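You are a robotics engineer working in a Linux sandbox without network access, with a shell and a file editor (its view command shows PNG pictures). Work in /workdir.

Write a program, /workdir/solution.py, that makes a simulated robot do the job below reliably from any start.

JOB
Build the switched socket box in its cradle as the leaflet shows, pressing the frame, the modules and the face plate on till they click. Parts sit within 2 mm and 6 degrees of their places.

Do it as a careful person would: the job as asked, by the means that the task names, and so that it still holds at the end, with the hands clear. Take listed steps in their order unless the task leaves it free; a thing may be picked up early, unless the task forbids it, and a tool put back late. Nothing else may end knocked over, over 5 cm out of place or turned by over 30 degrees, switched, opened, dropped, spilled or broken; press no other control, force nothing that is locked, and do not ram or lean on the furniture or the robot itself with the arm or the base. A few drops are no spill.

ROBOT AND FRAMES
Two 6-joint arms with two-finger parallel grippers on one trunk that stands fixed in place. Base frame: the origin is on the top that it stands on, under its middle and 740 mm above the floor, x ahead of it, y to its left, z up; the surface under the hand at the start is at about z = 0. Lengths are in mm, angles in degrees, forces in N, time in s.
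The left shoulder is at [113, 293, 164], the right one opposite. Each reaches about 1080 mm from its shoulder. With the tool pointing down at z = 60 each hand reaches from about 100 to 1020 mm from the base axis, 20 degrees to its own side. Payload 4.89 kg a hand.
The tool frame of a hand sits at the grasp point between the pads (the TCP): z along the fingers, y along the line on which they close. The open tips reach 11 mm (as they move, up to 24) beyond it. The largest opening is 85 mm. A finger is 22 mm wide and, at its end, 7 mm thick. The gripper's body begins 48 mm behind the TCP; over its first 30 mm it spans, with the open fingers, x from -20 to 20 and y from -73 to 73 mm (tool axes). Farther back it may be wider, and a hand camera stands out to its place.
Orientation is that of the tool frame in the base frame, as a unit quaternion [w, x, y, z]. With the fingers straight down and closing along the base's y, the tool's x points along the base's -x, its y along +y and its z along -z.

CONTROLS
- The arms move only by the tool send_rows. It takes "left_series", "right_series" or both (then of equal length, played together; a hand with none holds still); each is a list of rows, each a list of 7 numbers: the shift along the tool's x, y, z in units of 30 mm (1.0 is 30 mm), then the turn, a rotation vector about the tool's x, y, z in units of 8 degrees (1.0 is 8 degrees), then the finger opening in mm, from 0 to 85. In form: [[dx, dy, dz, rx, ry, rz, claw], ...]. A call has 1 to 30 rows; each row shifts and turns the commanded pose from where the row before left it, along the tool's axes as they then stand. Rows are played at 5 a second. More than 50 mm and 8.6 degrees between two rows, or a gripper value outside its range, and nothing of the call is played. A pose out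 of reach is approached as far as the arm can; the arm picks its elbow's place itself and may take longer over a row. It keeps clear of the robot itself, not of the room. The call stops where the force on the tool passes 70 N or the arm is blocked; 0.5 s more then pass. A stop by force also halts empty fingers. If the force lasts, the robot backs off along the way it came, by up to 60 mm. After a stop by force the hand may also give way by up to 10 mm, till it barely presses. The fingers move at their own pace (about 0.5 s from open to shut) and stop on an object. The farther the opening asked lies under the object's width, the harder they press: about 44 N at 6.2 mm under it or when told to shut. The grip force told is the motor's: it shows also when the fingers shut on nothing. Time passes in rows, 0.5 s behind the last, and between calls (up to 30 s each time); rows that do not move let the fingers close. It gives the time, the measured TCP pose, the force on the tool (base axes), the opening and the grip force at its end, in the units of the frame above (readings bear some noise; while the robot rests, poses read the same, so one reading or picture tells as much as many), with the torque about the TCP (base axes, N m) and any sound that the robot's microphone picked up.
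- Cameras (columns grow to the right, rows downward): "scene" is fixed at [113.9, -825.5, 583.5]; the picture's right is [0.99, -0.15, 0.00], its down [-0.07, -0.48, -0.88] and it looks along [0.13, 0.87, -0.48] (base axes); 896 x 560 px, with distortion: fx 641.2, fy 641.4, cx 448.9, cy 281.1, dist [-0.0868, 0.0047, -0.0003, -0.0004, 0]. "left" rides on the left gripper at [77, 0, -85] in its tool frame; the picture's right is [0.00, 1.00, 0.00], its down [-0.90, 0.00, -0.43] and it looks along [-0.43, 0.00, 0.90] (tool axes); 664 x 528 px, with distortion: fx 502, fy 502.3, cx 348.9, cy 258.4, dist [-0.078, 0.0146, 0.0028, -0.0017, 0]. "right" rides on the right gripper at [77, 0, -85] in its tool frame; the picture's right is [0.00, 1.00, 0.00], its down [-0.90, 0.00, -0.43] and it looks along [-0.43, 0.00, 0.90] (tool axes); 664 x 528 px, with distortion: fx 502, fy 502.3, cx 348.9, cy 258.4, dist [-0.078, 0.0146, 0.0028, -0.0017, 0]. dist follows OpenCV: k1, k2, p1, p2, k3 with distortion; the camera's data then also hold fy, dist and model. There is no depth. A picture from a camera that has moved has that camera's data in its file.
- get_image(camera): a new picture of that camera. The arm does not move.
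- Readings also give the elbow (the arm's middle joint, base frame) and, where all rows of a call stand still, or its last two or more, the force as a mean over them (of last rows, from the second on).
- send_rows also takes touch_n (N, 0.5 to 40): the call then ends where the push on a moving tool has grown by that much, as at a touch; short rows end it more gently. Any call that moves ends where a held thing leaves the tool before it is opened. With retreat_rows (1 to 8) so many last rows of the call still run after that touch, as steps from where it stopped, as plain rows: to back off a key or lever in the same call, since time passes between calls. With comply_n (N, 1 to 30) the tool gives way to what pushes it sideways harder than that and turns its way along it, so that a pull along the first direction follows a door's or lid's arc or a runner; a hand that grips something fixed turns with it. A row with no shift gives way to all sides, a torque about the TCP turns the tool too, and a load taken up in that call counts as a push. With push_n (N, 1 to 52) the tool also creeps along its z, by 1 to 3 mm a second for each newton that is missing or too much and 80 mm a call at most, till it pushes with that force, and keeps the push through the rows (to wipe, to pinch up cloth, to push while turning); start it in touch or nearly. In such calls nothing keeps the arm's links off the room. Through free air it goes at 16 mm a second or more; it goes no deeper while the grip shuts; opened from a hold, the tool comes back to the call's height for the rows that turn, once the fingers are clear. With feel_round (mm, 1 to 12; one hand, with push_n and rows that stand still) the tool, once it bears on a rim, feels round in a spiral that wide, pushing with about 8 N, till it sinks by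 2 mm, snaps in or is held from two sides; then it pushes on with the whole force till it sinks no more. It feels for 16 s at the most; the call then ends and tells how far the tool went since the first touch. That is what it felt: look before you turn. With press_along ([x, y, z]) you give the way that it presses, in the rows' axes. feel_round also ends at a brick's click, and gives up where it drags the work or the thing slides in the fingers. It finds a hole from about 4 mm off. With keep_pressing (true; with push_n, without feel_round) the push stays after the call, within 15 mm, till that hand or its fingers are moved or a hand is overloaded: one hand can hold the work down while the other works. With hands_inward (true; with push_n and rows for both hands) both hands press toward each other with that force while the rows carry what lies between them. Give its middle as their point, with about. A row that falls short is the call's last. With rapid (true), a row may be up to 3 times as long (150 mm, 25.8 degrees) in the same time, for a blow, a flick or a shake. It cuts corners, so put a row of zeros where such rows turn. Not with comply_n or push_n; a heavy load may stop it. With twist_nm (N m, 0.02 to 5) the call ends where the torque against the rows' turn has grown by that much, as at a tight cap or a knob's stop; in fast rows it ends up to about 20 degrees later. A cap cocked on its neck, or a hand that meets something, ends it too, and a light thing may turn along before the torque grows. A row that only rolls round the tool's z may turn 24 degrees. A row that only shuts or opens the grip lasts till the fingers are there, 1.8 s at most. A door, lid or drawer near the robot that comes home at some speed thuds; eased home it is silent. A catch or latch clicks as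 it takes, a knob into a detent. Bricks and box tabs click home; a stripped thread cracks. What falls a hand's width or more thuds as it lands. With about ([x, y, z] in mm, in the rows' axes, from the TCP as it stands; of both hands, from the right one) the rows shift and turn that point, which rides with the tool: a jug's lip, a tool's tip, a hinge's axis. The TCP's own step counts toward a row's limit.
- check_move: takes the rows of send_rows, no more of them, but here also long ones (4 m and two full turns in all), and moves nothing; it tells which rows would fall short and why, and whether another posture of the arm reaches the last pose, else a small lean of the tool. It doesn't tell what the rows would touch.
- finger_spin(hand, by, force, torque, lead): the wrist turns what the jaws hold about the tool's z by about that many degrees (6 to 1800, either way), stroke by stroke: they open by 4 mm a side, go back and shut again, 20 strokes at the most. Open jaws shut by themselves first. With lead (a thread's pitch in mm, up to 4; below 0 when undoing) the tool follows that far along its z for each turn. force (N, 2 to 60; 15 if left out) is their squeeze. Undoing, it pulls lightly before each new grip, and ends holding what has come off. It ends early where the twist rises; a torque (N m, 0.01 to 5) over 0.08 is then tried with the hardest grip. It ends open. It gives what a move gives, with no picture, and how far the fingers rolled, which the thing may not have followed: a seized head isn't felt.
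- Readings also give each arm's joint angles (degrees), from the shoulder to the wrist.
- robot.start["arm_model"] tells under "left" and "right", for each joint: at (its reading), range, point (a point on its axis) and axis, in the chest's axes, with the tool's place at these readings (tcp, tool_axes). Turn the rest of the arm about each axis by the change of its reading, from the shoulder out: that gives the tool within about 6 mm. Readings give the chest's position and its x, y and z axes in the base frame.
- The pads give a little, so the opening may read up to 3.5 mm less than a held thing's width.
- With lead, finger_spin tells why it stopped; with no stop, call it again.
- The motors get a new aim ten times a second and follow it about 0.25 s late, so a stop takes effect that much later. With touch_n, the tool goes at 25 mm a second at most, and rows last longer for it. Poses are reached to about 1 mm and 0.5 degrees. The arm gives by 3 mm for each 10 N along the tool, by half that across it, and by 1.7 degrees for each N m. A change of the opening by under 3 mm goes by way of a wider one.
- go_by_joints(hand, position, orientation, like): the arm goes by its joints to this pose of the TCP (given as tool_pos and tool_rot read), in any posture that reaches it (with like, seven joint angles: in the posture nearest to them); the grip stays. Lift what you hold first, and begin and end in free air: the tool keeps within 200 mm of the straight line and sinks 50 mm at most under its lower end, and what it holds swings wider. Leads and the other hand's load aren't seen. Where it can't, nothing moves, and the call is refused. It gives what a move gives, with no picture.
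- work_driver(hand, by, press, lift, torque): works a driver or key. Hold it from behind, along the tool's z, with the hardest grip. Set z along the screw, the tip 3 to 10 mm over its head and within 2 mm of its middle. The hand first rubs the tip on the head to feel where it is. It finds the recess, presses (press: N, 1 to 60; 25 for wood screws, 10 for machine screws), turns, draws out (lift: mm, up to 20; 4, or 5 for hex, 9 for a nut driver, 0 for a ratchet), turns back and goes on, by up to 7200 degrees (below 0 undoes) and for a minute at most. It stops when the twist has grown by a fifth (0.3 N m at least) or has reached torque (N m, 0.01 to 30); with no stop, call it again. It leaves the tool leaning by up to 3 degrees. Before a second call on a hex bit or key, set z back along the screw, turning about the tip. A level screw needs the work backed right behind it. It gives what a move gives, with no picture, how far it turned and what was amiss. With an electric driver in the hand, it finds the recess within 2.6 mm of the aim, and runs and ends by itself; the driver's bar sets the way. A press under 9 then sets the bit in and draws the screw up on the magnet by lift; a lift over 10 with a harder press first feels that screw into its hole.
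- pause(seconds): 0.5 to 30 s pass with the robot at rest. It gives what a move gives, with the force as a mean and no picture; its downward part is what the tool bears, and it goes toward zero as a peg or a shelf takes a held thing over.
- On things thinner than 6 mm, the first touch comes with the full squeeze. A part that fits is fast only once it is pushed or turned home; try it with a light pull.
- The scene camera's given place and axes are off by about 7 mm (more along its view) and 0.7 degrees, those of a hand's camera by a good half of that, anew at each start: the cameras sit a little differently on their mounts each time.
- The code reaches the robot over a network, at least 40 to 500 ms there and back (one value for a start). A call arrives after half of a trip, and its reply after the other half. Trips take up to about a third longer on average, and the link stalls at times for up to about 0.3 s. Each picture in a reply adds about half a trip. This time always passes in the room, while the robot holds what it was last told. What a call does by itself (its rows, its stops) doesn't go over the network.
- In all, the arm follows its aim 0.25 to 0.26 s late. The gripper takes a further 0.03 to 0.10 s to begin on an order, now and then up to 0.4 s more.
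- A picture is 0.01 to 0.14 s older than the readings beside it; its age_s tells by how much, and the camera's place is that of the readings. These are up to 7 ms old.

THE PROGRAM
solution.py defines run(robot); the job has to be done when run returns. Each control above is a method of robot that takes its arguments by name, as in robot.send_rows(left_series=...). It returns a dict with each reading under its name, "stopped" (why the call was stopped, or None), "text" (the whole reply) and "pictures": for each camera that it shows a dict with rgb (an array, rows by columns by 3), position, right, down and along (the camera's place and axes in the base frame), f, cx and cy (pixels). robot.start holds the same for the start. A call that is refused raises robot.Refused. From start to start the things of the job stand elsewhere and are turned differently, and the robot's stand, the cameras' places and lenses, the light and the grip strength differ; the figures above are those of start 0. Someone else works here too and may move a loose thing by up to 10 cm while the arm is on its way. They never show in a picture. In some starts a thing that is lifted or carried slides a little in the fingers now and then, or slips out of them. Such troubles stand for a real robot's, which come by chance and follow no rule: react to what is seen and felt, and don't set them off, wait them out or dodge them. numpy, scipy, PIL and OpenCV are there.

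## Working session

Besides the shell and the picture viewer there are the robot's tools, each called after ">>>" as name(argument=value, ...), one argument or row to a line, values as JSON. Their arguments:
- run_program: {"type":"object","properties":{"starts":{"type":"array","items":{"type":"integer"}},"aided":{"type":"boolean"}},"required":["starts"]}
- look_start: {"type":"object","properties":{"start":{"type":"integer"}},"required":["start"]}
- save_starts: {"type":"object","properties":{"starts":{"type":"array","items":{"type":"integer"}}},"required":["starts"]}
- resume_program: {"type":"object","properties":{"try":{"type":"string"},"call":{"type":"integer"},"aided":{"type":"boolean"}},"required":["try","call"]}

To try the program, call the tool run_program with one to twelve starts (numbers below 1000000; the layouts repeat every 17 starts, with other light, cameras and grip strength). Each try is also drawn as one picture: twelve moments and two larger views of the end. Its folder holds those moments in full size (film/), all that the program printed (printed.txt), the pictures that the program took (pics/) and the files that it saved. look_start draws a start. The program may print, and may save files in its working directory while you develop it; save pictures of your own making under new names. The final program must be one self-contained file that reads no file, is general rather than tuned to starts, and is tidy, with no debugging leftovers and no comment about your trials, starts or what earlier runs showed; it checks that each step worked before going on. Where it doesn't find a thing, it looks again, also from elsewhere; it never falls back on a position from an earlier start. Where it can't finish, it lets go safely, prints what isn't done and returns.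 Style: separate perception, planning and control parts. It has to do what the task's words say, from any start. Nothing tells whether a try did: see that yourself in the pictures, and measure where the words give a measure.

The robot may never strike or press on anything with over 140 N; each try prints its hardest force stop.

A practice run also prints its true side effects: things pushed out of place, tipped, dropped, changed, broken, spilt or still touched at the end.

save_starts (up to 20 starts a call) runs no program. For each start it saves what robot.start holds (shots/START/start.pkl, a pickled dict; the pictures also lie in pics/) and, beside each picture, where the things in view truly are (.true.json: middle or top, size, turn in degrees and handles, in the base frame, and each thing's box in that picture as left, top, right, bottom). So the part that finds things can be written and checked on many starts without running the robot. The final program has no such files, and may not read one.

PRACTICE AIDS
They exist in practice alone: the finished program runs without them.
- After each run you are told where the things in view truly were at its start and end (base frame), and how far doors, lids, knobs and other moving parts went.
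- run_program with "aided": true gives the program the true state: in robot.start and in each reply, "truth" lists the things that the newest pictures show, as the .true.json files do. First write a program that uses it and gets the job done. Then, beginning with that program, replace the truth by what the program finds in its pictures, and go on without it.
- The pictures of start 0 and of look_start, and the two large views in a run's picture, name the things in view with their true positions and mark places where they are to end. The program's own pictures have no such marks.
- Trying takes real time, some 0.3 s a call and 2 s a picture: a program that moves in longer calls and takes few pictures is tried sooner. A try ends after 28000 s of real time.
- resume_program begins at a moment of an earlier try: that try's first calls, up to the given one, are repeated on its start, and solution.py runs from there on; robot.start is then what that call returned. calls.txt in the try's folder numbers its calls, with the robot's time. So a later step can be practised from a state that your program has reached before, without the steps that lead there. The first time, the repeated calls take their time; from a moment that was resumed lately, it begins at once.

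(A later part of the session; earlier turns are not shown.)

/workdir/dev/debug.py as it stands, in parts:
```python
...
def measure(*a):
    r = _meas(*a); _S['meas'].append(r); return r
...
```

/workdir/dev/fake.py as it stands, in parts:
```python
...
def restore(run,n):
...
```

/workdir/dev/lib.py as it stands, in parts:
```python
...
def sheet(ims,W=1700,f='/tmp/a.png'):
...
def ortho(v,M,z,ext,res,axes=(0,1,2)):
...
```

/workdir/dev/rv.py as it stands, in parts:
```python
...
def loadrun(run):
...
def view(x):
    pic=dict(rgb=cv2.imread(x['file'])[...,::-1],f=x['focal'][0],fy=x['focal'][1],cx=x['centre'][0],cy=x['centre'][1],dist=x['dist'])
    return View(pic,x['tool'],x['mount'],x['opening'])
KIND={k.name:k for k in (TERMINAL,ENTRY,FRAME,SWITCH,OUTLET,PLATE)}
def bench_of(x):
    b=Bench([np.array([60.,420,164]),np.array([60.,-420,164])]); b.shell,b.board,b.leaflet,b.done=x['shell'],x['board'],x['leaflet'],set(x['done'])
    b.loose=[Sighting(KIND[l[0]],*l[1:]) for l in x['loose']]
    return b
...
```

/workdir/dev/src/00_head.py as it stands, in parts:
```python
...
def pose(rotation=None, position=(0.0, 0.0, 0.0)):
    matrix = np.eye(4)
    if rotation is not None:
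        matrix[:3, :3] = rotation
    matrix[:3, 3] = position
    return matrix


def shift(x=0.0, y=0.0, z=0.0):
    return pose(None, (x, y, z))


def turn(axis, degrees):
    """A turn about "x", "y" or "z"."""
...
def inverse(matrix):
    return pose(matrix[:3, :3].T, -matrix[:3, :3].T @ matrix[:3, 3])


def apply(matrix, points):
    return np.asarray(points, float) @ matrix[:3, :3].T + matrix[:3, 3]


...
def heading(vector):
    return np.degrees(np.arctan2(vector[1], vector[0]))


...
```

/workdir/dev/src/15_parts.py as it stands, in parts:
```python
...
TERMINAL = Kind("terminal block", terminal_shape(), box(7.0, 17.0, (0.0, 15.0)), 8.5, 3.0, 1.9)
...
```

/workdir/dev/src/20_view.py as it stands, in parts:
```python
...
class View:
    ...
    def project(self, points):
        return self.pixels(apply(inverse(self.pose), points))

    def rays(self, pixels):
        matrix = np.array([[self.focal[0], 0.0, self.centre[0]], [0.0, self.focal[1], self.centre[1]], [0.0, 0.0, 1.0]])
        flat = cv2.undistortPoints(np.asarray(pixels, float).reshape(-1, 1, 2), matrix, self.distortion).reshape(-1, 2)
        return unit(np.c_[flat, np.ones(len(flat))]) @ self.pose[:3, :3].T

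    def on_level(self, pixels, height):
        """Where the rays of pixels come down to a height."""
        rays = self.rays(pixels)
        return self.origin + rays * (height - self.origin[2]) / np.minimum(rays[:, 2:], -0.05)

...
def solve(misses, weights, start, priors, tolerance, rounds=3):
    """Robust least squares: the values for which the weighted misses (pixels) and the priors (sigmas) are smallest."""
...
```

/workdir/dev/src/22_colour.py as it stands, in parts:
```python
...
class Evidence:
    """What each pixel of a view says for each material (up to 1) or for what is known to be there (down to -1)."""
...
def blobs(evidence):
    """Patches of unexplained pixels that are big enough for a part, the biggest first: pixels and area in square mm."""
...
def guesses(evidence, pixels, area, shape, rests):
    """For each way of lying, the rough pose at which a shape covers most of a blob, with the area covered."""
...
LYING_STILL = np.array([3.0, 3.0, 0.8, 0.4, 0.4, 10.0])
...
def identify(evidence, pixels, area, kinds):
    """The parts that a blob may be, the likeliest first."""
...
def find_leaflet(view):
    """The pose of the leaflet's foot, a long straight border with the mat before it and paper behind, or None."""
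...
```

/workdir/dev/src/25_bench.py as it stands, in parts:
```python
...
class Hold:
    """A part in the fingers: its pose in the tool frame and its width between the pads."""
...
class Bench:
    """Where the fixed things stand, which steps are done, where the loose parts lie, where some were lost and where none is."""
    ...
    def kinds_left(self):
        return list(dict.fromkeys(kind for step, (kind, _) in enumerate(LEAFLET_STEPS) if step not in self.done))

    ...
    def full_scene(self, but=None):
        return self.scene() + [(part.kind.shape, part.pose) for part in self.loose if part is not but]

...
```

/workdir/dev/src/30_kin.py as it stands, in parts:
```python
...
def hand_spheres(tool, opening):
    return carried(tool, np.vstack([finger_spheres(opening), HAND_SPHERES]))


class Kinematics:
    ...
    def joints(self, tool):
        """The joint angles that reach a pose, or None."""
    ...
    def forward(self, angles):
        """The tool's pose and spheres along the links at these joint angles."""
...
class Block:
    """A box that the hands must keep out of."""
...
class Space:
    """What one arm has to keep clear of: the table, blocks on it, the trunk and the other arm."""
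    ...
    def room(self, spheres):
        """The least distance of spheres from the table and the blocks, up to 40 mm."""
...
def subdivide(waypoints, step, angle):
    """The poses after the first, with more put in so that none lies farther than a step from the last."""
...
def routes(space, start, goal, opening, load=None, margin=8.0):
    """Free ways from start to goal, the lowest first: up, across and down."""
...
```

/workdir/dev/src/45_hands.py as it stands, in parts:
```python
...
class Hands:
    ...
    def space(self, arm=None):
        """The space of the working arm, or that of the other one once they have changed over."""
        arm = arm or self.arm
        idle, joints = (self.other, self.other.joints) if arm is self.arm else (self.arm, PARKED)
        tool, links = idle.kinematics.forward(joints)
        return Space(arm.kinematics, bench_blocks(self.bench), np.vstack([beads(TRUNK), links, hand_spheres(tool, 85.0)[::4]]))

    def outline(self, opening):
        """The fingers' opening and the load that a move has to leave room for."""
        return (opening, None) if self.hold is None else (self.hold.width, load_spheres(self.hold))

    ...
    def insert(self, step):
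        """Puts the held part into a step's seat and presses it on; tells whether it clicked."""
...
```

View /tmp/a.png

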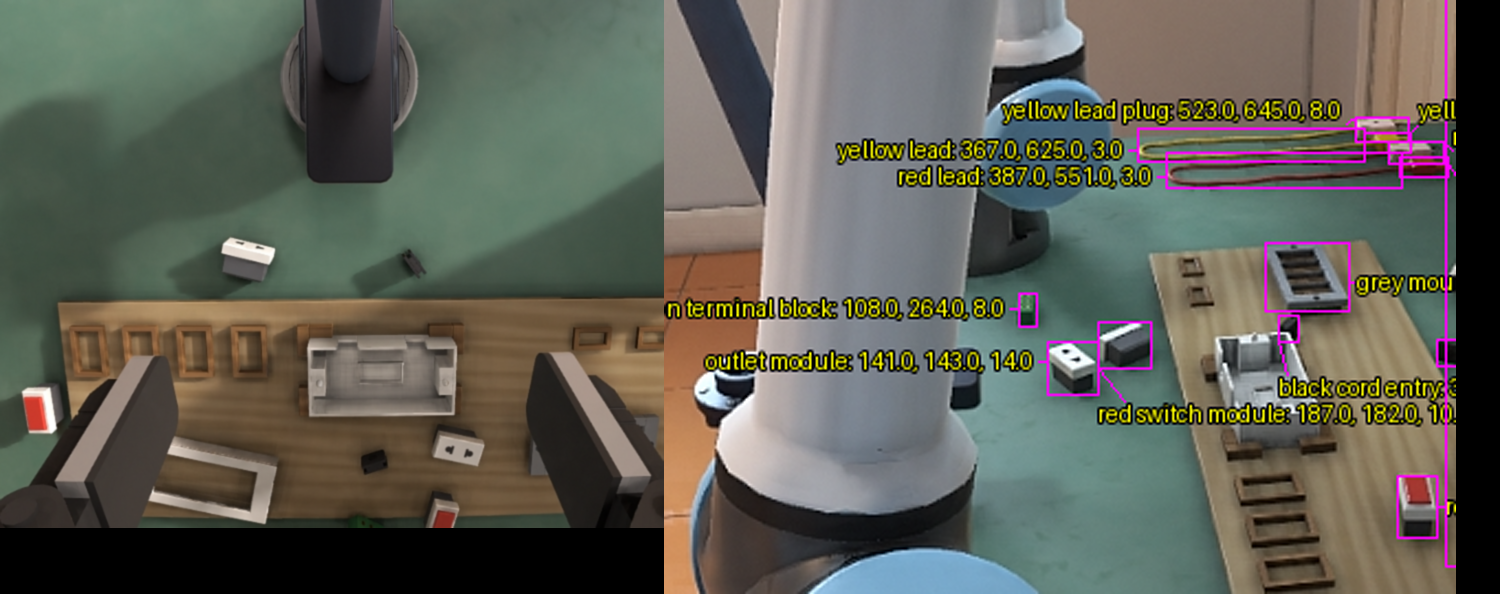

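```bash
cd /workdir/dev; cat > /tmp/t2.py <<'EOF'
import sys; sys.path.insert(0,'/workdir/dev')
from rv import *
R=loadrun('013_start113')
ims=[]
b=Bench([np.array([60.,420,164]),np.array([60.,-420,164])])
for n in (41,375,384,387,390):
    v=view(R[n]); print(n,v.origin,v.tool[:3,3],v.tool[:3,2])
    im=v.rgb.astype(np.uint8).copy()
    for pts,_ in b.robot.solids[:3]:
        p=outline(v,pts)
        if p is not None: cv2.polylines(im,[p],True,(255,255,0),1)
    ims.append(im)
sheet(ims,W=1992)
def tri(obs):
    A=np.zeros((3,3));B=np.zeros(3)
    for n,px in obs:
        v=view(R[n]); d=v.rays([px])[0]; M=np.eye(3)-np.outer(d,d); A+=M;B+=M@v.origin
    p=np.linalg.solve(A,B); return p,[view(R[n]).project(p) for n,_ in obs]
print(tri([(41,(309,180)),(375,(372,445)),(387,(404,440))]))
print(tri([(41,(309,180)),(384,(305,275))]))
print(tri([(41,(390,180)),(384,(205,445))]))
print(tri([(41,(390,180)),(384,(305,275))]))
print(tri([(41,(309,180)),(384,(205,445))]))
EOF
python3 /tmp/t2.py
```

```text
41 [ 65.83  -1.41 421.16] [118.3  -0.2 320.2] [-0.27  0.   -0.96]
375 [-10.35 -70.12 157.75] [ 75.8 -26.3  97.7] [ 0.23  0.12 -0.97]
384 [ 53.25  68.94 179.41] [ 96.9  -3.2 103. ] [ 0.04 -0.07 -1.  ]
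387 [ -3.82 -82.55 158.27] [ 78.3 -32.2  97.7] [ 0.22  0.13 -0.97]
390 [ 37.45  38.76 131.8 ] [ 99.1 -10.8  50. ] [ 0.01 -0.01 -1.  ]
(array([ 71.23, -24.7 , 105.61]), [array([309.65, 179.49]), array([370.66, 441.3 ]), array([402.73, 444.05])])
(array([ 81.57, -27.82,  21.92]), [array([313.65, 190.84]), array([280.06, 272.52])])
(array([ 66.83,  21.6 , 141.76]), [array([388.79, 172.55]), array([240.41, 454.48])])
(array([ 71.07,  25.25, 105.28]), [array([389.76, 179.21]), array([307.9 , 275.59])])
(array([ 71.7 , -25.08, 105.5 ]), [array([309.05, 180.25]), array([204.3 , 444.84])])
```

View /tmp/a.png

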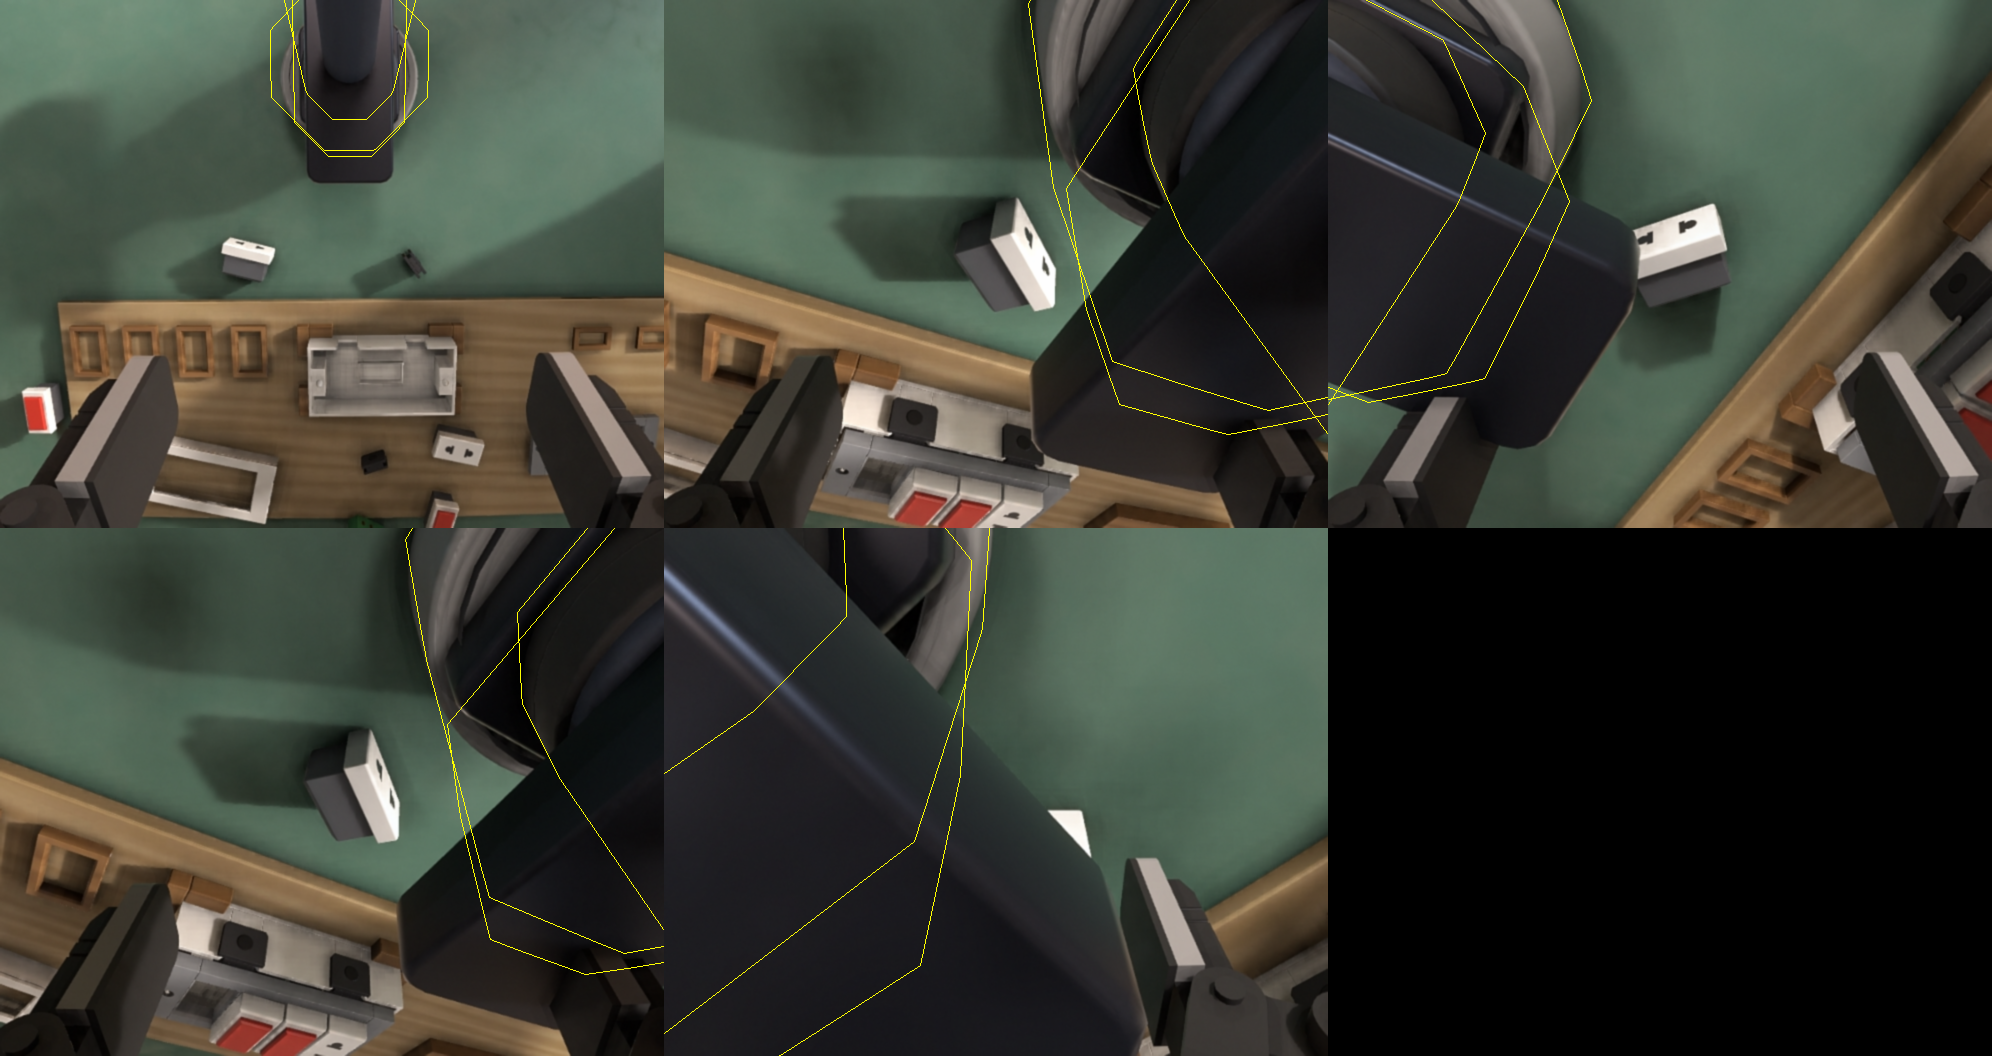

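```bash
cd /workdir/dev; W=230 ./L 013_start112 96 135; echo; W=230 ./L 013_start112 228 262; echo; W=230 ./L 013_start104 275 292;  echo; W=230 ./L 013_start103 50 66; W=260 ./L 013_start103 400 408
```

```text
 101 163 examined [V98 V101] <term [259. -43. 16.] t91 c0.76 e0.77 s1.0 I>h32.4 T[0.1 0.8 0.1] yaw-33 tilt90
 101 163 pick <term [259. -43. 16.] t91 c0.76 e0.77 s1.0 I> G(w34 g48 [19. 0. 25.] rest[0. 0. 1.])
 104 175 part V104 True <term [259. -44. 16.] t91 c0.76 e0.59 s1.0> h32.6 T[0.3 0.4 0.2] yaw-33 tilt90
 108 181 hold V108 q0.56/0.67 in tool [ 1. -0. 26.] pitch-50.7 h27.2 T[0.5 0.2 0.1] yaw-33 tilt90
 108 181 picked True right 34.0
 108 181 lay_down P[ 0. 0. -0.2] h0.0
 110 185 ! row 14 (right) the held thing left the tool; the commanded pose is now th [] [276.1, -38.3, 99.4] [-0.1, -0.1, -0.7] 22.3
 110 185 SETBACK Setback('the hand was stopped on its way')
 110 185 fetch 0
 113 190 sought <term [262. -18. 16.] t180 c0.74 e0.68 s1.0>
 113 190 inspect <term [262. -18. 16.] t180 c0.74 e0.68 s1.0>
 119 198 examined [V116 V119] <term [261. -19. 17.] t91 c0.72 e0.68 s1.0 I>h110.4 T[-0.6 0.4 0.6] yaw57 tilt90
 119 198 pick <term [261. -19. 17.] t91 c0.72 e0.68 s1.0 I> G(w34 g48 [21. 0. 23.] rest[0. 0. 1.])
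 123 216 part V123 True <term [261. -18. 16.] t90 c0.64 e0.66 s1.0> h86.3 T[-0.8 0.7 0.2] yaw57 tilt90
 127 221 hold V127 q0.52/0.57 in tool [-2.4 -0. 25.3] pitch59.9 h95.6 T[-0.5 -0. 0.5] yaw57 tilt90
 127 221 picked True right 34.0
 127 221 lay_down P[ 0. 0. -0.2] h0.0
 132 232 hold V132 q0.79/0.81 in tool [-2.3 -0. 25.3] pitch60.0 h59.9 T[0.1 0.1 1.4] yaw149 tilt1
 134 235 ! row 5 (right) [] [274.7, -16.7, 32.2] [-1.0, 0.9, 2.4] 34.0
 134 235 let_go 16.0

 228 376 shell V228 q0.66 P[184.4 -24.3 9.1] z[ 0. -0. 1.] h-90.0
 228 376 state 1 [V225 V228] SEATED <entry [155. 4. 30.] t1 c0.60 e0.77 s1.0> <entry [155. 4. 30.] t1 c0.60 e0.78 s1.0> [-0. -0.3 0.2 -0.5 -0.2 0.4]
 228 376 fetch 2
 228 376 inspect <entry [122. 305. 9.] t0 c0.73 e0.72 s1.0>
 234 384 examined [V231 V234] <entry [121. 305. 8.] t0 c0.76 e0.94 s1.0 I>h57.5 T[-0.8 -0.2 -0.6] yaw-123 tilt0
 234 384 pick <entry [121. 305. 8.] t0 c0.76 e0.94 s1.0 I> G(w9 g23 [-8. 0. 35.])
 235 384 check: right hand would fall short: row 7 (row 7: the arm would meet the robot's body; short by 16.0 mm and 0.0 degrees; no clear posture reaches the last pose from here; it does with the tool turned by [16.
 237 391 SETBACK Setback('the hand was stopped on its way')
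 237 391 fetch 2
 237 391 pick <entry [121. 305. 8.] t0 c0.76 e0.94 s1.0 I> G(w9 g23 [-8. 0. 35.])
 240 393 part V240 True <entry [122. 305. 9.] t0 c0.81 e0.83 s1.0> h57.5 T[-0.5 -0.2 -0.4] yaw-123 tilt0
 242 396 SETBACK Setback('the fingers met something at the entry')
 243 399 fetch 2
 243 399 inspect <entry [122. 305. 9.] t0 c0.76 e0.94 s1.0>
 249 404 examined [V246 V249] <entry [121. 305. 9.] t0 c0.79 e0.84 s1.0 I>h57.6 T[-0.6 -0.4 0.1] yaw-123 tilt0
 249 404 pick <entry [121. 305. 9.] t0 c0.79 e0.84 s1.0 I> G(w9 g23 [-8. 0. 35.])
 253 414 part V253 True <entry [121. 304. 9.] t0 c0.83 e0.88 s1.0> h57.5 T[-0.7 -0.5 0.2] yaw-123 tilt0
 257 421 hold V257 q0.59/0.57 in tool [-3.2 0.1 26.7] pitch-10.3 h-122.4 T[ 0.1 -0. 0. ] yaw-123 tilt0
 257 421 picked True right 8.4
 257 421 insert 2
 259 426 SETBACK Setback('the hand was stopped on its way')
 259 426 lay_down P[0. 0. 0.] h0.0
 262 429 hold V262 q0.37/0.45 in tool [-3.2 0.1 26.7] pitch-10.3 h-99.8 T[ 0.1 -0.1 0.8] yaw-100 tilt0

 275 406 hold V275 q0.85/0.87 in tool [ 2.4 -0.2 29. ] pitch0.5 h-89.4 T[-0.3 0.1 0.3] yaw91 tilt1
 275 406 shell V275 q0.59 P[285.1 -24.5 9.1] z[ 0. -0. 1.] h-89.4
 279 411 lined (0.0, 0.0) [-0.2 -0.5 21.4 -0.2 -0.1 -0.1]
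 280 414 ! row 10 (right) [] [284.9, 11.5, 76.8] [0.2, 0.7, -0.8] 40.1
 281 416 ! row 8 (right) ['heard: snap'] [284.5, 11.3, 71.6] [-0.3, 0.2, 0.7] 40.1
 281 416 let_go 8.0
 282 418 inserted True
 282 418 fetch 7
 282 418 inspect <outlet [ 143. -259. 13.] t0 c0.86 e0.88 s1.0>
 283 418 check: right hand would fall short: row 20 (row 20: the arm would meet the robot's body; short by 5.0 mm and 2.0 degrees; no clear posture reaches the last pose from here; it does with the tool turned by [-7
 284 418 check: right hand would fall short: row 20 (row 20: the arm would meet the robot's body; short by 5.0 mm and 2.0 degrees; no clear posture reaches the last pose from here; it does with the tool turned by [-7
 285 418 check: right hand would fall short: row 21 (row 21: the arm would meet the robot's body; short by 5.0 mm and 2.0 degrees; no clear posture reaches the last pose from here; it does with the tool turned by [-7
 286 418 check: right hand would fall short: row 21 (row 21: the arm would meet the robot's body; short by 4.0 mm and 2.0 degrees; no clear posture reaches the last pose from here; it does with the tool turned by [-7
 286 418 no way P[ 133.9 -244.5 108.6] z[ 0. -0.1 -1. ] h120.0
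 288 424 ! row 23 (right) the arm was blocked (arm near the robot's body); the comma [] [145.5, -230.5, 104.8] [-0.7, 0.2, 0.4] 85.2
 288 424 SETBACK Setback('the hand was stopped on its way')
 288 424 fetch 7
 288 424 inspect <outlet [ 143. -259. 13.] t0 c0.86 e0.88 s1.0>
 289 424 check: right hand would fall short: row 1 (row 1: the arm would meet the robot's body; short by 7.0 mm and 4.0 degrees; no clear posture reaches the last pose from here; it does with the tool turned by [-7.0
 290 424 check: right hand would fall short: row 1 (row 1: the arm would meet the robot's body; short by 7.0 mm and 4.0 degrees; no clear posture reaches the last pose from here; it does with the tool turned by [-7.0
 291 424 check: right hand would fall short: row 2 (row 2: the arm would meet the robot's body; short by 8.0 mm and 5.0 degrees; no clear posture reaches the last pose from here; it does with the tool turned by [-7.0
 292 424 check: right hand would fall short: row 2 (row 2: the arm would meet the robot's body; short by 8.0 mm and 5.0 degrees; no clear posture reaches the last pose from here; it does with the tool turned by [-7.0
 292 424 no way P[ 138. -242.7 108.6] z[ 0. -0.1 -1. ] h105.0

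 52 90 examined [V49 V52] <term [281. 333. 6.] t180 c0.75 e0.79 s1.0 I>h70.6 T[ 0.3 0.6 -1.5] yaw-19 tilt180
 52 90 pick <term [281. 333. 6.] t180 c0.75 e0.79 s1.0 I> G(w34 g48 [-14. 0. -12.] rest[-1. 0. -0.])
 56 101 part V56 True <term [282. 332. 6.] t179 c0.53 e0.87 s1.0> h70.8 T[ 0.6 0.4 -1.6] yaw-19 tilt180
 58 105 ! row 7 (right) [] [276.8, 316.1, 31.8] [-0.4, 0.1, -0.2] 48.0
 58 105 SETBACK Setback('the fingers met something at the term')
 59 107 fetch 0
 59 107 inspect <term [282. 332. 6.] t179 c0.75 e0.79 s1.0>
 65 114 examined [V62 V65] <term [281. 332. 7.] t180 c0.73 e0.72 s1.0 I>h70.7 T[ 0.2 0.1 -1.3] yaw-19 tilt180
 65 114 pick <term [281. 332. 7.] t180 c0.73 e0.72 s1.0 I> G(w34 g41 [-14. 0. -12.] rest[-1. 0. -0.])
 403 726 examined [V400 V403]
 403 726 inspect <outlet [ 13. -125. 10.] t83 c0.64 e0.04 s0.7>
 404 726 check: left hand would fall short: row 8, 9, 10, 11, 12, 13, 14, 15, 16, 17, 18 (row 8: the arm would meet the robot's body; short by 6.0 mm and 4.0 degrees; another posture of the arm reaches the last pose)
 406 732 SETBACK Setback('the hand was stopped on its way')
 406 732 fetch 5
 406 732 inspect <outlet [ 13. -125. 10.] t83 c0.64 e0.04 s0.7>
 407 732 check: left hand would fall short: row 1, 2, 3, 4, 5, 6, 7, 8, 9, 10 (row 1: the arm would meet the robot's body; short by 10.0 mm and 6.0 degrees; another posture of the arm reaches the last pose)
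 408 732 check: left hand would fall short: row 2, 3, 4, 5, 6, 7, 8, 9, 10, 11, 12 (row 2: the arm would meet the robot's body; short by 8.0 mm and 5.0 degrees; another posture of the arm reaches the last pose)
```

```bash
cd /workdir/dev; cat > /tmp/t3.py <<'EOF'
import sys; sys.path.insert(0,'/workdir/dev')
from rv import *
R=loadrun('013_start112'); last=None
for n,x in R.items():
    for t in x['truth']:
        if 'leaflet' in t['name'] and t['centre']!=last: last=t['centre']; print(n,last,t['yaw'],x['tool'][:3,3])
print(x['leaflet'][:3,3],heading(x['leaflet'][:3,0]))
EOF
python3 /tmp/t3.py; W=200 ./L 013_start102 305 326; grep -h 'check:' ../runs/013*/log.txt | cut -c12-230 | sed 's/[0-9]\+/N/g' | sort | uniq -c | sort -rn | head
```

```text
8 [511.0, -18.0, 133.0] -91.0 [407.3   0.9 369.2]
98 [518.0, -16.0, 133.0] -92.0 [254.1 -48.1 107.9]
[409. -31.   0.] 0.0
 306 438 hold V306 q0.79/0.79 in tool [ 2.4 -0.1 29.5] pitch0.2 h-90.1 T[-0.1 0.7 1.2] yaw-90 tilt1
 306 438 shell V306 q0.46 P[285.6 75.5 9.1] h-90.1
 306 438 lined (0.0, 0.0) [-0.1 0.2 21.5 -0. 0. -0. ]
 307 441 ! row 10 (right) [] [285.8, 110.7, 77.4] [0.1, -0.2, 0.2] 40.0
 308 444 ! row 8 (right) ['heard: snap'] [285.9, 111.1, 72.1] [-0.3, -1.0, 1.3] 40.0
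 308 444 let_go 8.0
 309 445 inserted True
 309 445 fetch 7
 309 445 inspect <outlet [424. -44. 23.] t0 c0.91 e0.89 s1.0>
 315 451 examined [V312 V315] <outlet [424. -44. 23.] t0 c0.93 e0.83 s1.0 I>h51.8 T[ 0.1 0.2 -0.3] yaw52 tilt0
 315 451 pick <outlet [424. -44. 23.] t0 c0.93 e0.83 s1.0 I> G(w40 g54 [-2. 0. 43.])
 318 457 part V318 True <outlet [424. -44. 23.] t0 c0.96 e0.83 s1.0> h51.9 T[ 0. -0. 0.1] yaw52 tilt0
 322 464 SETBACK Setback('the outlet is no longer in the fingers')
 322 464 fetch 7
 322 464 inspect <outlet [ 529. -375. 13.] t0 c0.57 e0.36 s1.0>
     22        check: left hand would fall short: row N, N (row N: the arm would meet the robot's body; short by N.N mm and N.N degrees; no clear posture reaches the last pose from here; it does with the tool turned by [N
     20        check: right hand would fall short: row N, N, N, N, N, N, N, N, N (row N: the arm would meet the other arm; short by N.N mm and N.N degrees; another posture of the arm reaches the last pose)
     18        check: right hand would fall short: row N (row N: the arm would meet the robot's body; short by N.N mm and N.N degrees; no clear posture reaches the last pose from here; it does with the tool turned by [N
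     18        check: right hand would fall short: row N (row N: the arm would meet the robot's body; short by N.N mm and N.N degrees; no clear posture reaches the last pose from here; it does with the tool turned by [-
     18        check: right hand would fall short: row N (row N: the arm would meet the other arm; short by N.N mm and N.N degrees; no clear posture reaches the last pose from here; it does with the tool turned by [-N.N
     12        check: right hand would fall short: row N, N, N, N, N, N, N, N (row N: the arm would meet the other arm; short by N.N mm and N.N degrees; another posture of the arm reaches the last pose)
     12        check: left hand would fall short: row N, N, N, N, N, N, N, N, N, N, N, N, N, N, N, N, N, N, N, N, N, N, N, N, N, N, N, N, N (row N: the arm would meet the robot's body; short by N.N mm 
     11        check: left hand would fall short: row N, N, N, N, N, N (row N: the arm would meet the other arm; short by N.N mm and N.N degrees; another posture of the arm reaches the last pose)
     10        check: right hand would fall short: row N, N, N, N, N, N, N, N, N, N (row N: the arm would meet the other arm; short by N.N mm and N.N degrees; another posture of the arm reaches the last pose)
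      9        check: right hand would fall short: row N, N, N, N (row N: the arm would meet the robot's body; short by N.N mm and N.N degrees; no clear posture reaches the last pose from here; it does with the tool t
```

```bash
cd /workdir/dev; W=200 ./L 013_start112 46 98; sed -n 50,56p ../runs/013_start112/calls.txt | cut -c1-300; ls ../runs/013_start112 ../runs/013_start112/film
```

```text
 47 71 sought None
 47 71 leaflet P[409. -31. 0.] h0.0 board P[185.1 -24.8 9. ] h-90.1
 47 71 <face plate [ 299. -243. 16.] t0 c0.93 e0.92 s0.9>
 47 71 <switch [296. 19. 24.] t0 c0.84 e0.99 s1.0>
 47 71 <outlet [430. 465. 13.] t0 c0.47 e0.33 s0.4>
 47 71 <frame [255. 165. 22.] t0 c0.78 e0.83 s1.0>
 47 71 <term [353. 94. 7.] t180 c0.77 e0.63 s1.0>
 47 71 <outlet [425. 194. 51.] t0 c0.32 e0.34 s0.4>
 47 71 <entry [162. 528. 11.] t90 c0.52 e0.51 s0.6>
 47 71 <switch [130. 94. 24.] t0 c0.82 e0.92 s1.0>
 47 71 <entry [122. 305. 9.] t0 c0.73 e0.72 s1.0>
 47 71 <frame [187. -21. 15.] t0 c0.20 e0.19 s0.7>
 47 71 <outlet [ 0. -219. 13.] t0 c0.81 e0.96 s1.0>
 47 71 <entry [ 21. -111. 9.] t0 c0.57 e0.98 s1.0>
 47 71 <outlet [ 413. -554. 13.] t0 c0.57 e0.29 s1.0>
 47 71 <outlet [ 327. -161. 22.] t0 c0.88 e0.95 s1.0>
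 47 71 <outlet [ 431. -477. 13.] t0 c0.44 e0.35 s0.4>
 47 71 fetch 0
 47 71 inspect <term [353. 94. 7.] t180 c0.77 e0.63 s1.0>
 53 79 examined [V50 V53] <term [354. 94. 7.] t90 c0.74 e0.58 s1.0 I>h-64.2 T[ 0.3 0.2 -0.4] yaw-110 tilt90
 53 79 pick <term [354. 94. 7.] t90 c0.74 e0.58 s1.0 I> G(w34 g41 [19. 0. 6.] rest[ 1. -0. -0.])
 56 89 part V56 True <term [354. 94. 7.] t90 c0.71 e0.55 s1.0> h-64.6 T[-0.1 -0. -0. ] yaw-110 tilt90
 62 97 hold V62 q0.48/0.60 in tool [-1.4 -0.1 19. ] pitch79.4 h-62.0 T[ 0.2 0.7 -0.1] yaw-110 tilt90
 62 97 picked True right 33.8
 62 97 lay_down P[ 7.6 -0.1 7.1] z[-1. 0. -0.] h134.5
 66 102 hold V66 q0.42/0.50 in tool [-1.4 -0.1 19. ] pitch79.4 h-84.8 T[-0.1 -0.4 0. ] yaw-130 tilt90
 68 106 ! row 5 (right) [] [263.3, -32.8, 35.2] [-0.4, 0.1, 1.4] 33.8
 68 106 let_go 16.0
 70 109 inspect <term [265. -35. 16.] t91 c0.50 e0.50 s1.0>
 76 114 examined [V73 V76] <term [265. -34. 16.] t180 c0.67 e0.73 s1.0 I>h139.5 T[ 0.3 -0.1 -0. ] yaw-130 tilt90
 76 114 pick <term [265. -34. 16.] t180 c0.67 e0.73 s1.0 I> G(w34 g41 [ 14. 0. -12.] rest[ 1. -0. -0.])
 80 131 part V80 True <term [265. -34. 16.] t180 c0.73 e0.54 s1.0> h139.6 T[ 0.3 -0.2 -0.3] yaw-130 tilt90
 86 139 hold V86 q0.28/0.48 in tool [-7.1 -0.1 25.4] pitch27.5 h139.6 T[ 1.5 -1.6 -1.9] yaw-130 tilt90
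 86 139 picked True right 34.0
 86 139 lay_down P[ 7.6 -0.1 7.1] z[-1. 0. -0.] h134.5
 91 149 hold V91 q0.47/0.64 in tool [-9.3 0.1 28.6] pitch18.6 h-122.2 T[-1.3 -2.2 -6.3] yaw-30 tilt177
 93 152 ! row 3 (right) [] [276.9, -13.9, 38.2] [-0.4, 0.1, 1.2] 34.0
 93 152 let_go 16.0
 95 155 inspect <term [265. -35. 16.] t91 c0.50 e0.50 s1.0>
50 75.9 s get_image
51 76.2 s check_move
52 79.4 s send_rows
53 79.6 s get_image
54 86.2 s check_move
55 89.3 s send_rows
56 89.5 s get_image
../runs/013_start112:
calls.txt
film
film.png
log.txt
pics
printed.txt
settle.txt
solution.py
views.pkl

../runs/013_start112/film:
00_0s.png
01_43s.png
02_67s.png
03_107s.png
04_155s.png
05_208s.png
06_288s.png
07_364s.png
08_510s.png
09_704s.png
10_781s.png
11_916s.png
```

```bash
cd /workdir/dev; cat > /tmp/t3.py <<'EOF'
import sys; sys.path.insert(0,'/workdir/dev')
from fake import *
r,j,R=restore('013_start112',98); b=j.bench; b.leaflet=shift(511,-18,0)@turn('z',-1)@shift(-97); b.loose=[]; 
sp=j.hands.space(); blk=Space(sp.kinematics,[sp.blocks[1]],sp.robot_spheres)
for n,x in R.items():
    if n<99:
        t=x['tool']; q=sp.kinematics.joints(t)
        print(n,t[:3,3],round(blk.room(hand_spheres(t,x['opening'])),1), None if q is None else round(blk.room(sp.kinematics.forward(q)[1][20:]),1))
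EOF
python3 /tmp/t3.py; python3 rv.py 013_start112 50 53 56 73 76 80
```

```text
8 [407.3   0.9 369.2] 40.0 40.0
11 [263.9   0.9 270.5] 40.0 40.0
14 [168.7 -29.8 132.1] 40.0 40.0
17 [211.8 -35.2 125.7] 40.0 40.0
20 [174.6 -35.8 131.3] 40.0 40.0
23 [157.6 -64.6 121.4] 40.0 40.0
26 [174.4 -16.6 130.5] 40.0 40.0
29 [158.4  11.9 121.6] 40.0 40.0
32 [343.5  -2.1 323.6] 40.0 40.0
35 [342.6 277.9 323.9] 40.0 40.0
38 [113.1 276.2 323.3] 40.0 40.0
41 [111.7  -0.7 324.7] 40.0 40.0
44 [ 113.5 -281.9  321.5] 40.0 40.0
47 [ 342.9 -282.2  325.1] 40.0 40.0
50 [341.3  80.6  98.9] 40.0 40.0
53 [368.6  62.6  94.7] 40.0 40.0
56 [348.4  95.8  49.7] 25.9 40.0
62 [352.3  94.1  49.9] 25.4 40.0
66 [264.2 -34.4  46. ] 21.5 40.0
73 [279.3 -45.4 105.9] 40.0 40.0
76 [294.4 -18.5 101.1] 40.0 40.0
80 [246.3 -16.   58.2] 34.2 40.0
86 [255.6 -25.5  66.2] 40.0 40.0
91 [276.1 -18.2  45.3] 23.6 40.0
98 [254.1 -48.1 107.9] 40.0 40.0
```

View /tmp/a.png

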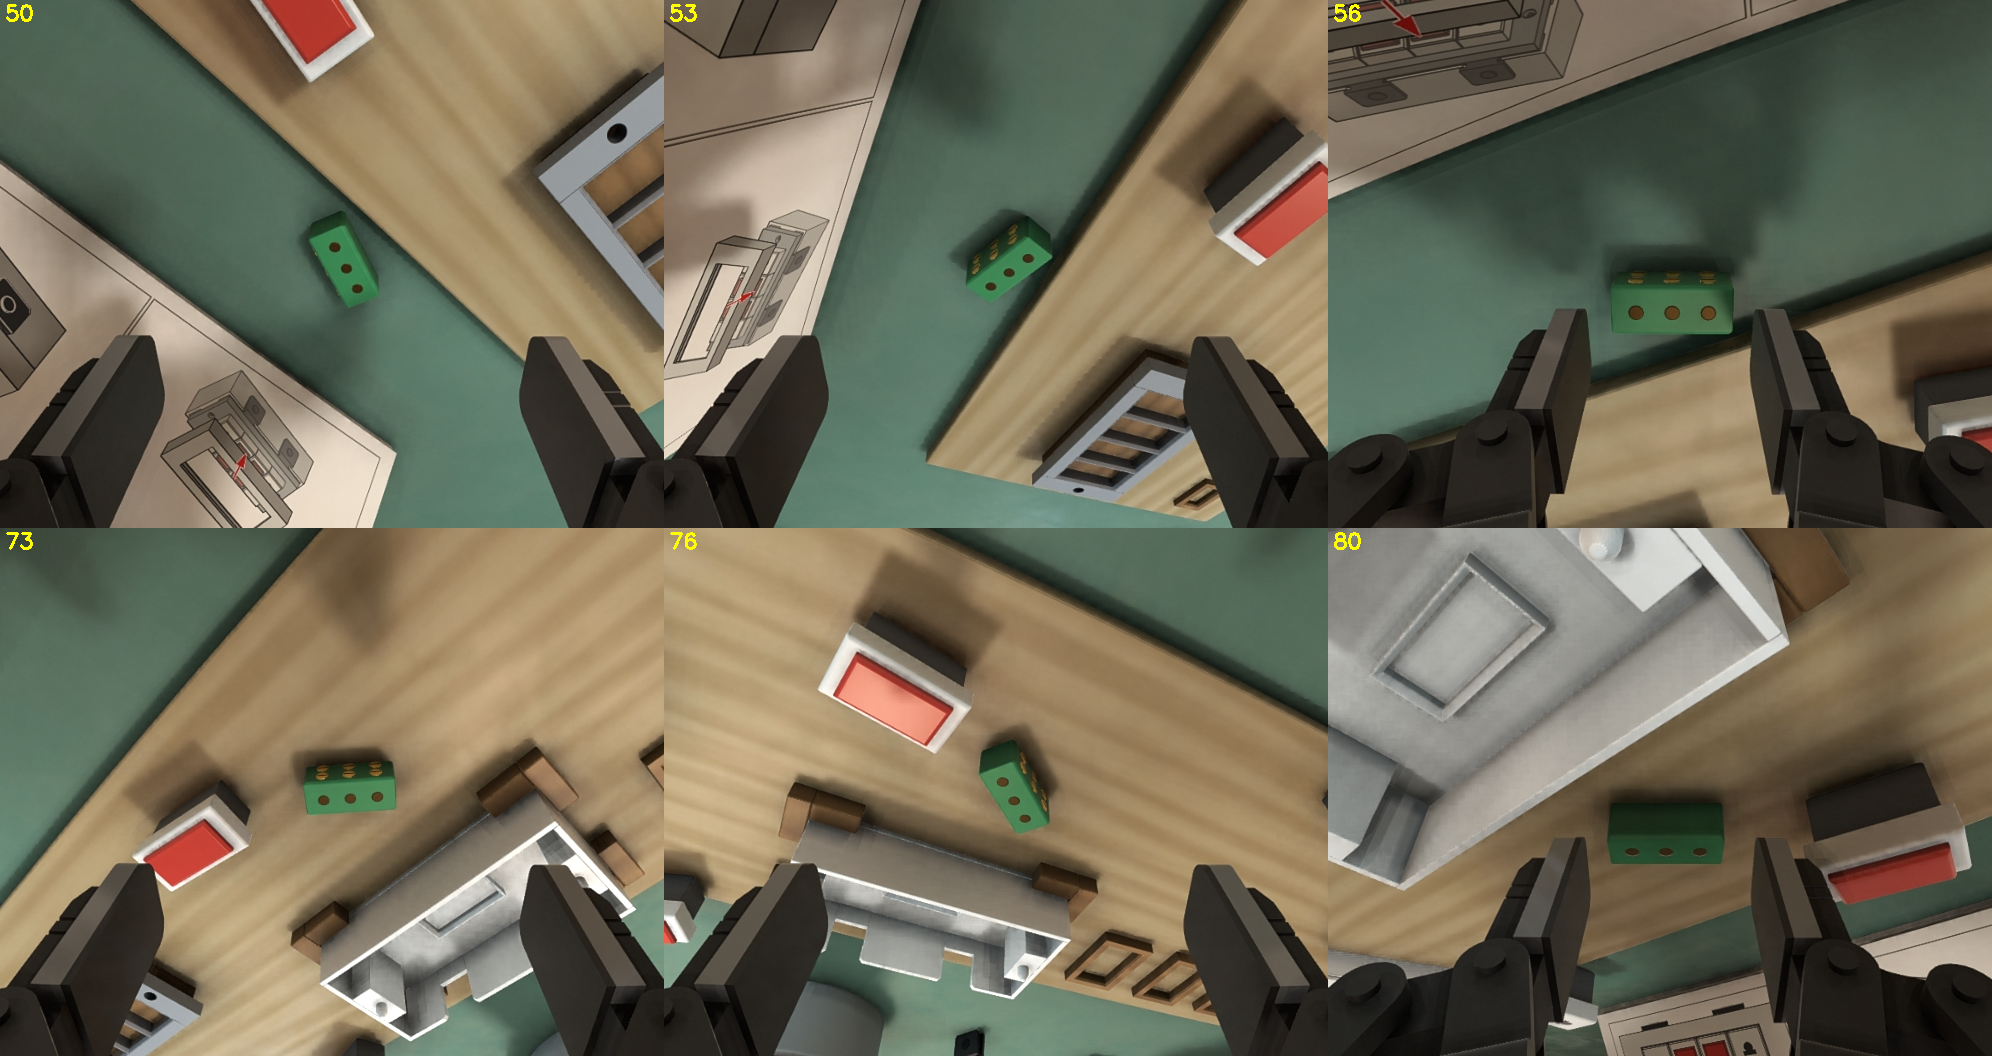

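```bash
cd /workdir/dev; cat > /tmp/t3.py <<'EOF'
import sys; sys.path.insert(0,'/workdir/dev')
from fake import *
R=loadrun('013_start112')
for n,px in ((50,[(0,160),(395,455)]),(53,[(258,0),(156,335)]),(56,[(0,195),(550,0)]),(80,[(1605-1328,985-528),(660,893-528)])):
    print(n,view(R[n]).on_level(px,2.0))
for n in (32,35,47):
    x=R[n]; v=view(x); p=find_leaflet(v); print(n, None if p is None else (p[:3,3],heading(p[:3,0])))
b=bench_of(R[76]); vs=[view(R[n]) for n in (73,76)]
b.loose=[p for p in b.loose if p.kind is not TERMINAL]
ev=[Evidence(v,b.full_scene()) for v in vs]; spot=np.array([265,-35,16.])
for e in ev:
    c=e.view.project(spot)
    d,px,area=min([(np.linalg.norm(p[::7]-c,axis=1).min(),p,a) for p,a in blobs(e)],key=lambda b:b[0])
    print(d,area)
    for k in b.kinds_left():
        for m,pl in guesses(e,px,area,k.shape,k.rests): print('  g',k.name,round(m),pl[:3,2])
    for s in identify(e,px,area,b.kinds_left()):
        t=measure(ev,s.kind,s.pose,LYING_STILL); print('  ',s.kind.name,s.pose[:3,2],round(s.colours,2),round(s.edges,2),'->',round(t.colours,2),round(t.edges,2))
EOF
python3 /tmp/t3.py
```

```text
50 [[415.99 -24.92   2.  ]
 [421.84 197.25   2.  ]]
53 [[414.97  19.9    2.  ]
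 [412.87 175.74   2.  ]]
56 [[418.15 178.49   2.  ]
 [412.79  14.28   2.  ]]
80 [[ 378.25 -182.95    2.  ]
 [ 408.39   29.45    2.  ]]
32 (array([415., -13.,   0.]), np.float64(-1.5000000000000002))
35 (array([415., 173.,   0.]), np.float64(0.0))
47 (array([ 412., -205.,    0.]), np.float64(0.0))
1.1738909727021116 628.9129201780236
  g terminal block 344 [0. 0. 1.]
  g terminal block 112 [-1.  0.  0.]
  g terminal block 379 [ 0.7  -0.71 -0.01]
  g terminal block 302 [ 0.  0. -1.]
   terminal block [ 0.76 -0.66 -0.01] 0.66 0.69 -> 0.67 0.7
   terminal block [ 0. -0. -1.] 0.62 0.61 -> 0.67 0.73
   terminal block [-0.  0.  1.] 0.54 0.49 -> 0.57 0.5
1.9274857103044387 563.3933073740458
  g terminal block 398 [0. 0. 1.]
  g terminal block 223 [-0.71 -0.71  0.  ]
  g terminal block 374 [ 0.7  -0.71 -0.01]
  g terminal block 332 [ 0.  0. -1.]
   terminal block [ 0.76 -0.65 -0.01] 0.69 0.72 -> 0.67 0.7
   terminal block [ 0. -0. -1.] 0.7 0.64 -> 0.67 0.73
   terminal block [-0.  0.  1.] 0.6 0.47 -> 0.56 0.5
```

```bash
cd /workdir/dev; cat > /tmp/t3.py <<'EOF'
import sys; sys.path.insert(0,'/workdir/dev')
from fake import *
for a,c,op in ((76,80,41),(86,91,34),(91,98,85)):
    r,j,R=restore('013_start112',a); b=j.bench; h=j.hands
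    x=R[a]; 
    if x['hold']: h.hold=Hold(KIND[x['hold'][0]],*x['hold'][1:])
    sp=h.space(); L=shift(511,-18,0)@turn('z',-1)@shift(-97)
    blk=Space(sp.kinematics,[Block(L @ turn("y", 35.0) @ shift(58.0, 0.0, 160.0), np.array([60.0, 218.0, 165.0]))],sp.robot_spheres)
    def room(s): 
        s=s[s[:,2]>70]; return round(blk.room(s)) 
    st=R[a]['tool']; st=shift(z=24*(a==91))@st
    path=next(routes(sp,st,R[c]['tool'],*h.outline(op)),None)
    print(a,c,R[a]['tool'][:3,2],R[c]['tool'][:3,2])
    if path is None: print('none'); continue
    P=subdivide(path,12,4)
    print([ (room(hand_spheres(t,op)),room(sp.kinematics.forward(sp.kinematics.joints(t))[1])) for t in P[::2]])
EOF
python3 /tmp/t3.py
```

```text
76 80 [-0.23 -0.1  -0.97] [ 0.32 -0.27 -0.91]
[(40, 4), (40, 4), (40, 4), (40, 4), (40, 4), (40, 4), (40, 4), (40, 4), (40, 4), (40, 4), (40, 4), (40, 4), (40, 4), (40, 4), (40, 4), (40, 4), (40, 4), (40, 4), (40, 4), (40, 4), (40, 4), (40, 4), (40, 4), (40, 4), (40, 4), (40, 4), (40, 4), (40, 4), (40, 4), (40, 4), (40, 4), (40, 4), (40, 4), (40, 4), (40, 4), (40, 4), (40, 4), (40, 4), (40, 4), (40, 4)]
86 91 [ 0.32 -0.27 -0.91] [-0.44 -0.76 -0.47]
[(40, 4), (40, 4), (40, 4), (40, 4), (40, 4), (40, 4), (40, 4), (40, 4), (40, 4), (40, 4), (40, 4), (40, 4), (40, 4), (40, 4), (40, 4), (40, 4), (40, 4), (40, 4), (40, 4), (40, 4), (40, 4), (40, 4), (40, 4), (40, 4), (40, 4)]
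91 98 [-0.44 -0.76 -0.47] [ 0.05  0.06 -1.  ]
[(40, 4), (40, 4), (40, 4), (40, 4), (40, 4), (40, 4), (40, 4), (40, 4), (40, 4), (40, 4), (40, 4), (40, 4)]
```

View /workdir/runs/013_start112/film/04_155s.png

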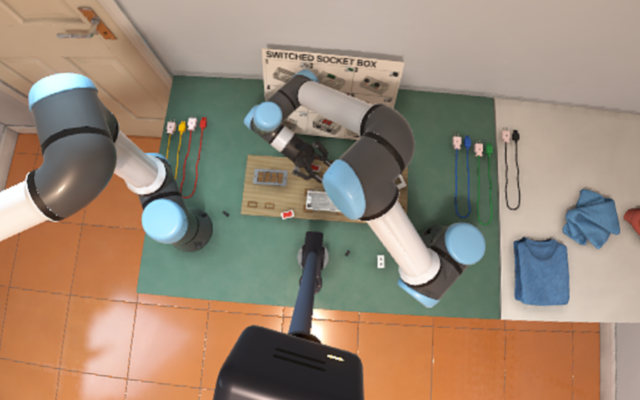

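```bash
cd /workdir/dev; sed -i 's/sp.kinematics.forward(sp.kinematics.joints(t))\[1\]/sp.kinematics.forward(sp.kinematics.joints(t))[1][32:]/' /tmp/t3.py; python3 /tmp/t3.py; cat > /tmp/t4.py <<'EOF'
import sys; sys.path.insert(0,'/workdir/dev')
from fake import *
r,j,R=restore('013_start112',91); k=j.hands.arm.kinematics
L=shift(511,-18,0)@turn('z',-1)@shift(-97)
t=R[91]['tool']; q=k.joints(t); print(q); s=k.forward(q)[1]
loc=apply(inverse(L@turn('y',35)),s[:,:3])
for i in range(3,8): print(i, (-(loc[k.link_index==i,0])-s[k.link_index==i,3]).round(), loc[k.link_index==i,2].round()[[0,-1]])
EOF
python3 /tmp/t4.py
```

```text
76 80 [-0.23 -0.1  -0.97] [ 0.32 -0.27 -0.91]
[(40, 40), (40, 40), (40, 40), (40, 40), (40, 40), (40, 40), (40, 40), (40, 40), (40, 40), (40, 40), (40, 40), (40, 40), (40, 40), (40, 40), (40, 40), (40, 40), (40, 40), (40, 40), (40, 40), (40, 40), (40, 40), (40, 40), (40, 40), (40, 40), (40, 40), (40, 40), (40, 40), (40, 40), (40, 40), (40, 40), (40, 40), (40, 40), (40, 40), (40, 40), (40, 40), (40, 40), (40, 40), (40, 40), (40, 40), (40, 40)]
86 91 [ 0.32 -0.27 -0.91] [-0.44 -0.76 -0.47]
[(40, 40), (40, 40), (40, 40), (40, 40), (40, 40), (40, 40), (40, 40), (40, 40), (40, 40), (40, 40), (40, 40), (40, 40), (40, 40), (40, 40), (40, 40), (40, 40), (40, 40), (40, 40), (40, 40), (40, 40), (40, 40), (40, 40), (40, 40), (40, 40), (40, 40)]
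91 98 [-0.44 -0.76 -0.47] [ 0.05  0.06 -1.  ]
[(40, 40), (40, 40), (40, 40), (40, 40), (40, 40), (40, 40), (40, 40), (40, 40), (40, 40), (40, 40), (40, 40), (40, 40)]
[49.64 42.93 82.66 64.08 99.09 -4.65]
3 [441. 423. 404. 386. 367. 349.] [228. 293.]
4 [367. 342. 317. 293. 268. 243. 219. 194. 169. 144. 120.  95.  70.] [293. 222.]
5 [ 57.  75.  94. 112. 131. 150.] [231. 165.]
6 [165. 142. 120.  97.  74.] [176. 111.]
7 [73. 75. 78. 80. 82.] [123.  48.]
```

```bash
cd /workdir/dev; cat > /tmp/t4.py <<'EOF'
import sys; sys.path.insert(0,'/workdir/dev')
from fake import *
fs=sorted(glob.glob('/workdir/runs/013_start112/film/*'))
ims=[cv2.resize(cv2.imread(f)[30:170,230:430,::-1],None,fx=3,fy=3,interpolation=cv2.INTER_CUBIC) for f in fs[2:6]]
R=loadrun('013_start112')
for n in (80,86,91,98):
    v=view(R[n]); ims.append(ortho(v,np.eye(4),2.0,(370,470,-200,200),1.5))
ims+= [cv2.imread(R[n]['file'])[::2,::2,::-1] for n in (86,91,98)]
sheet(ims,W=1800)
EOF
python3 /tmp/t4.py
```

```text
(no output)
```

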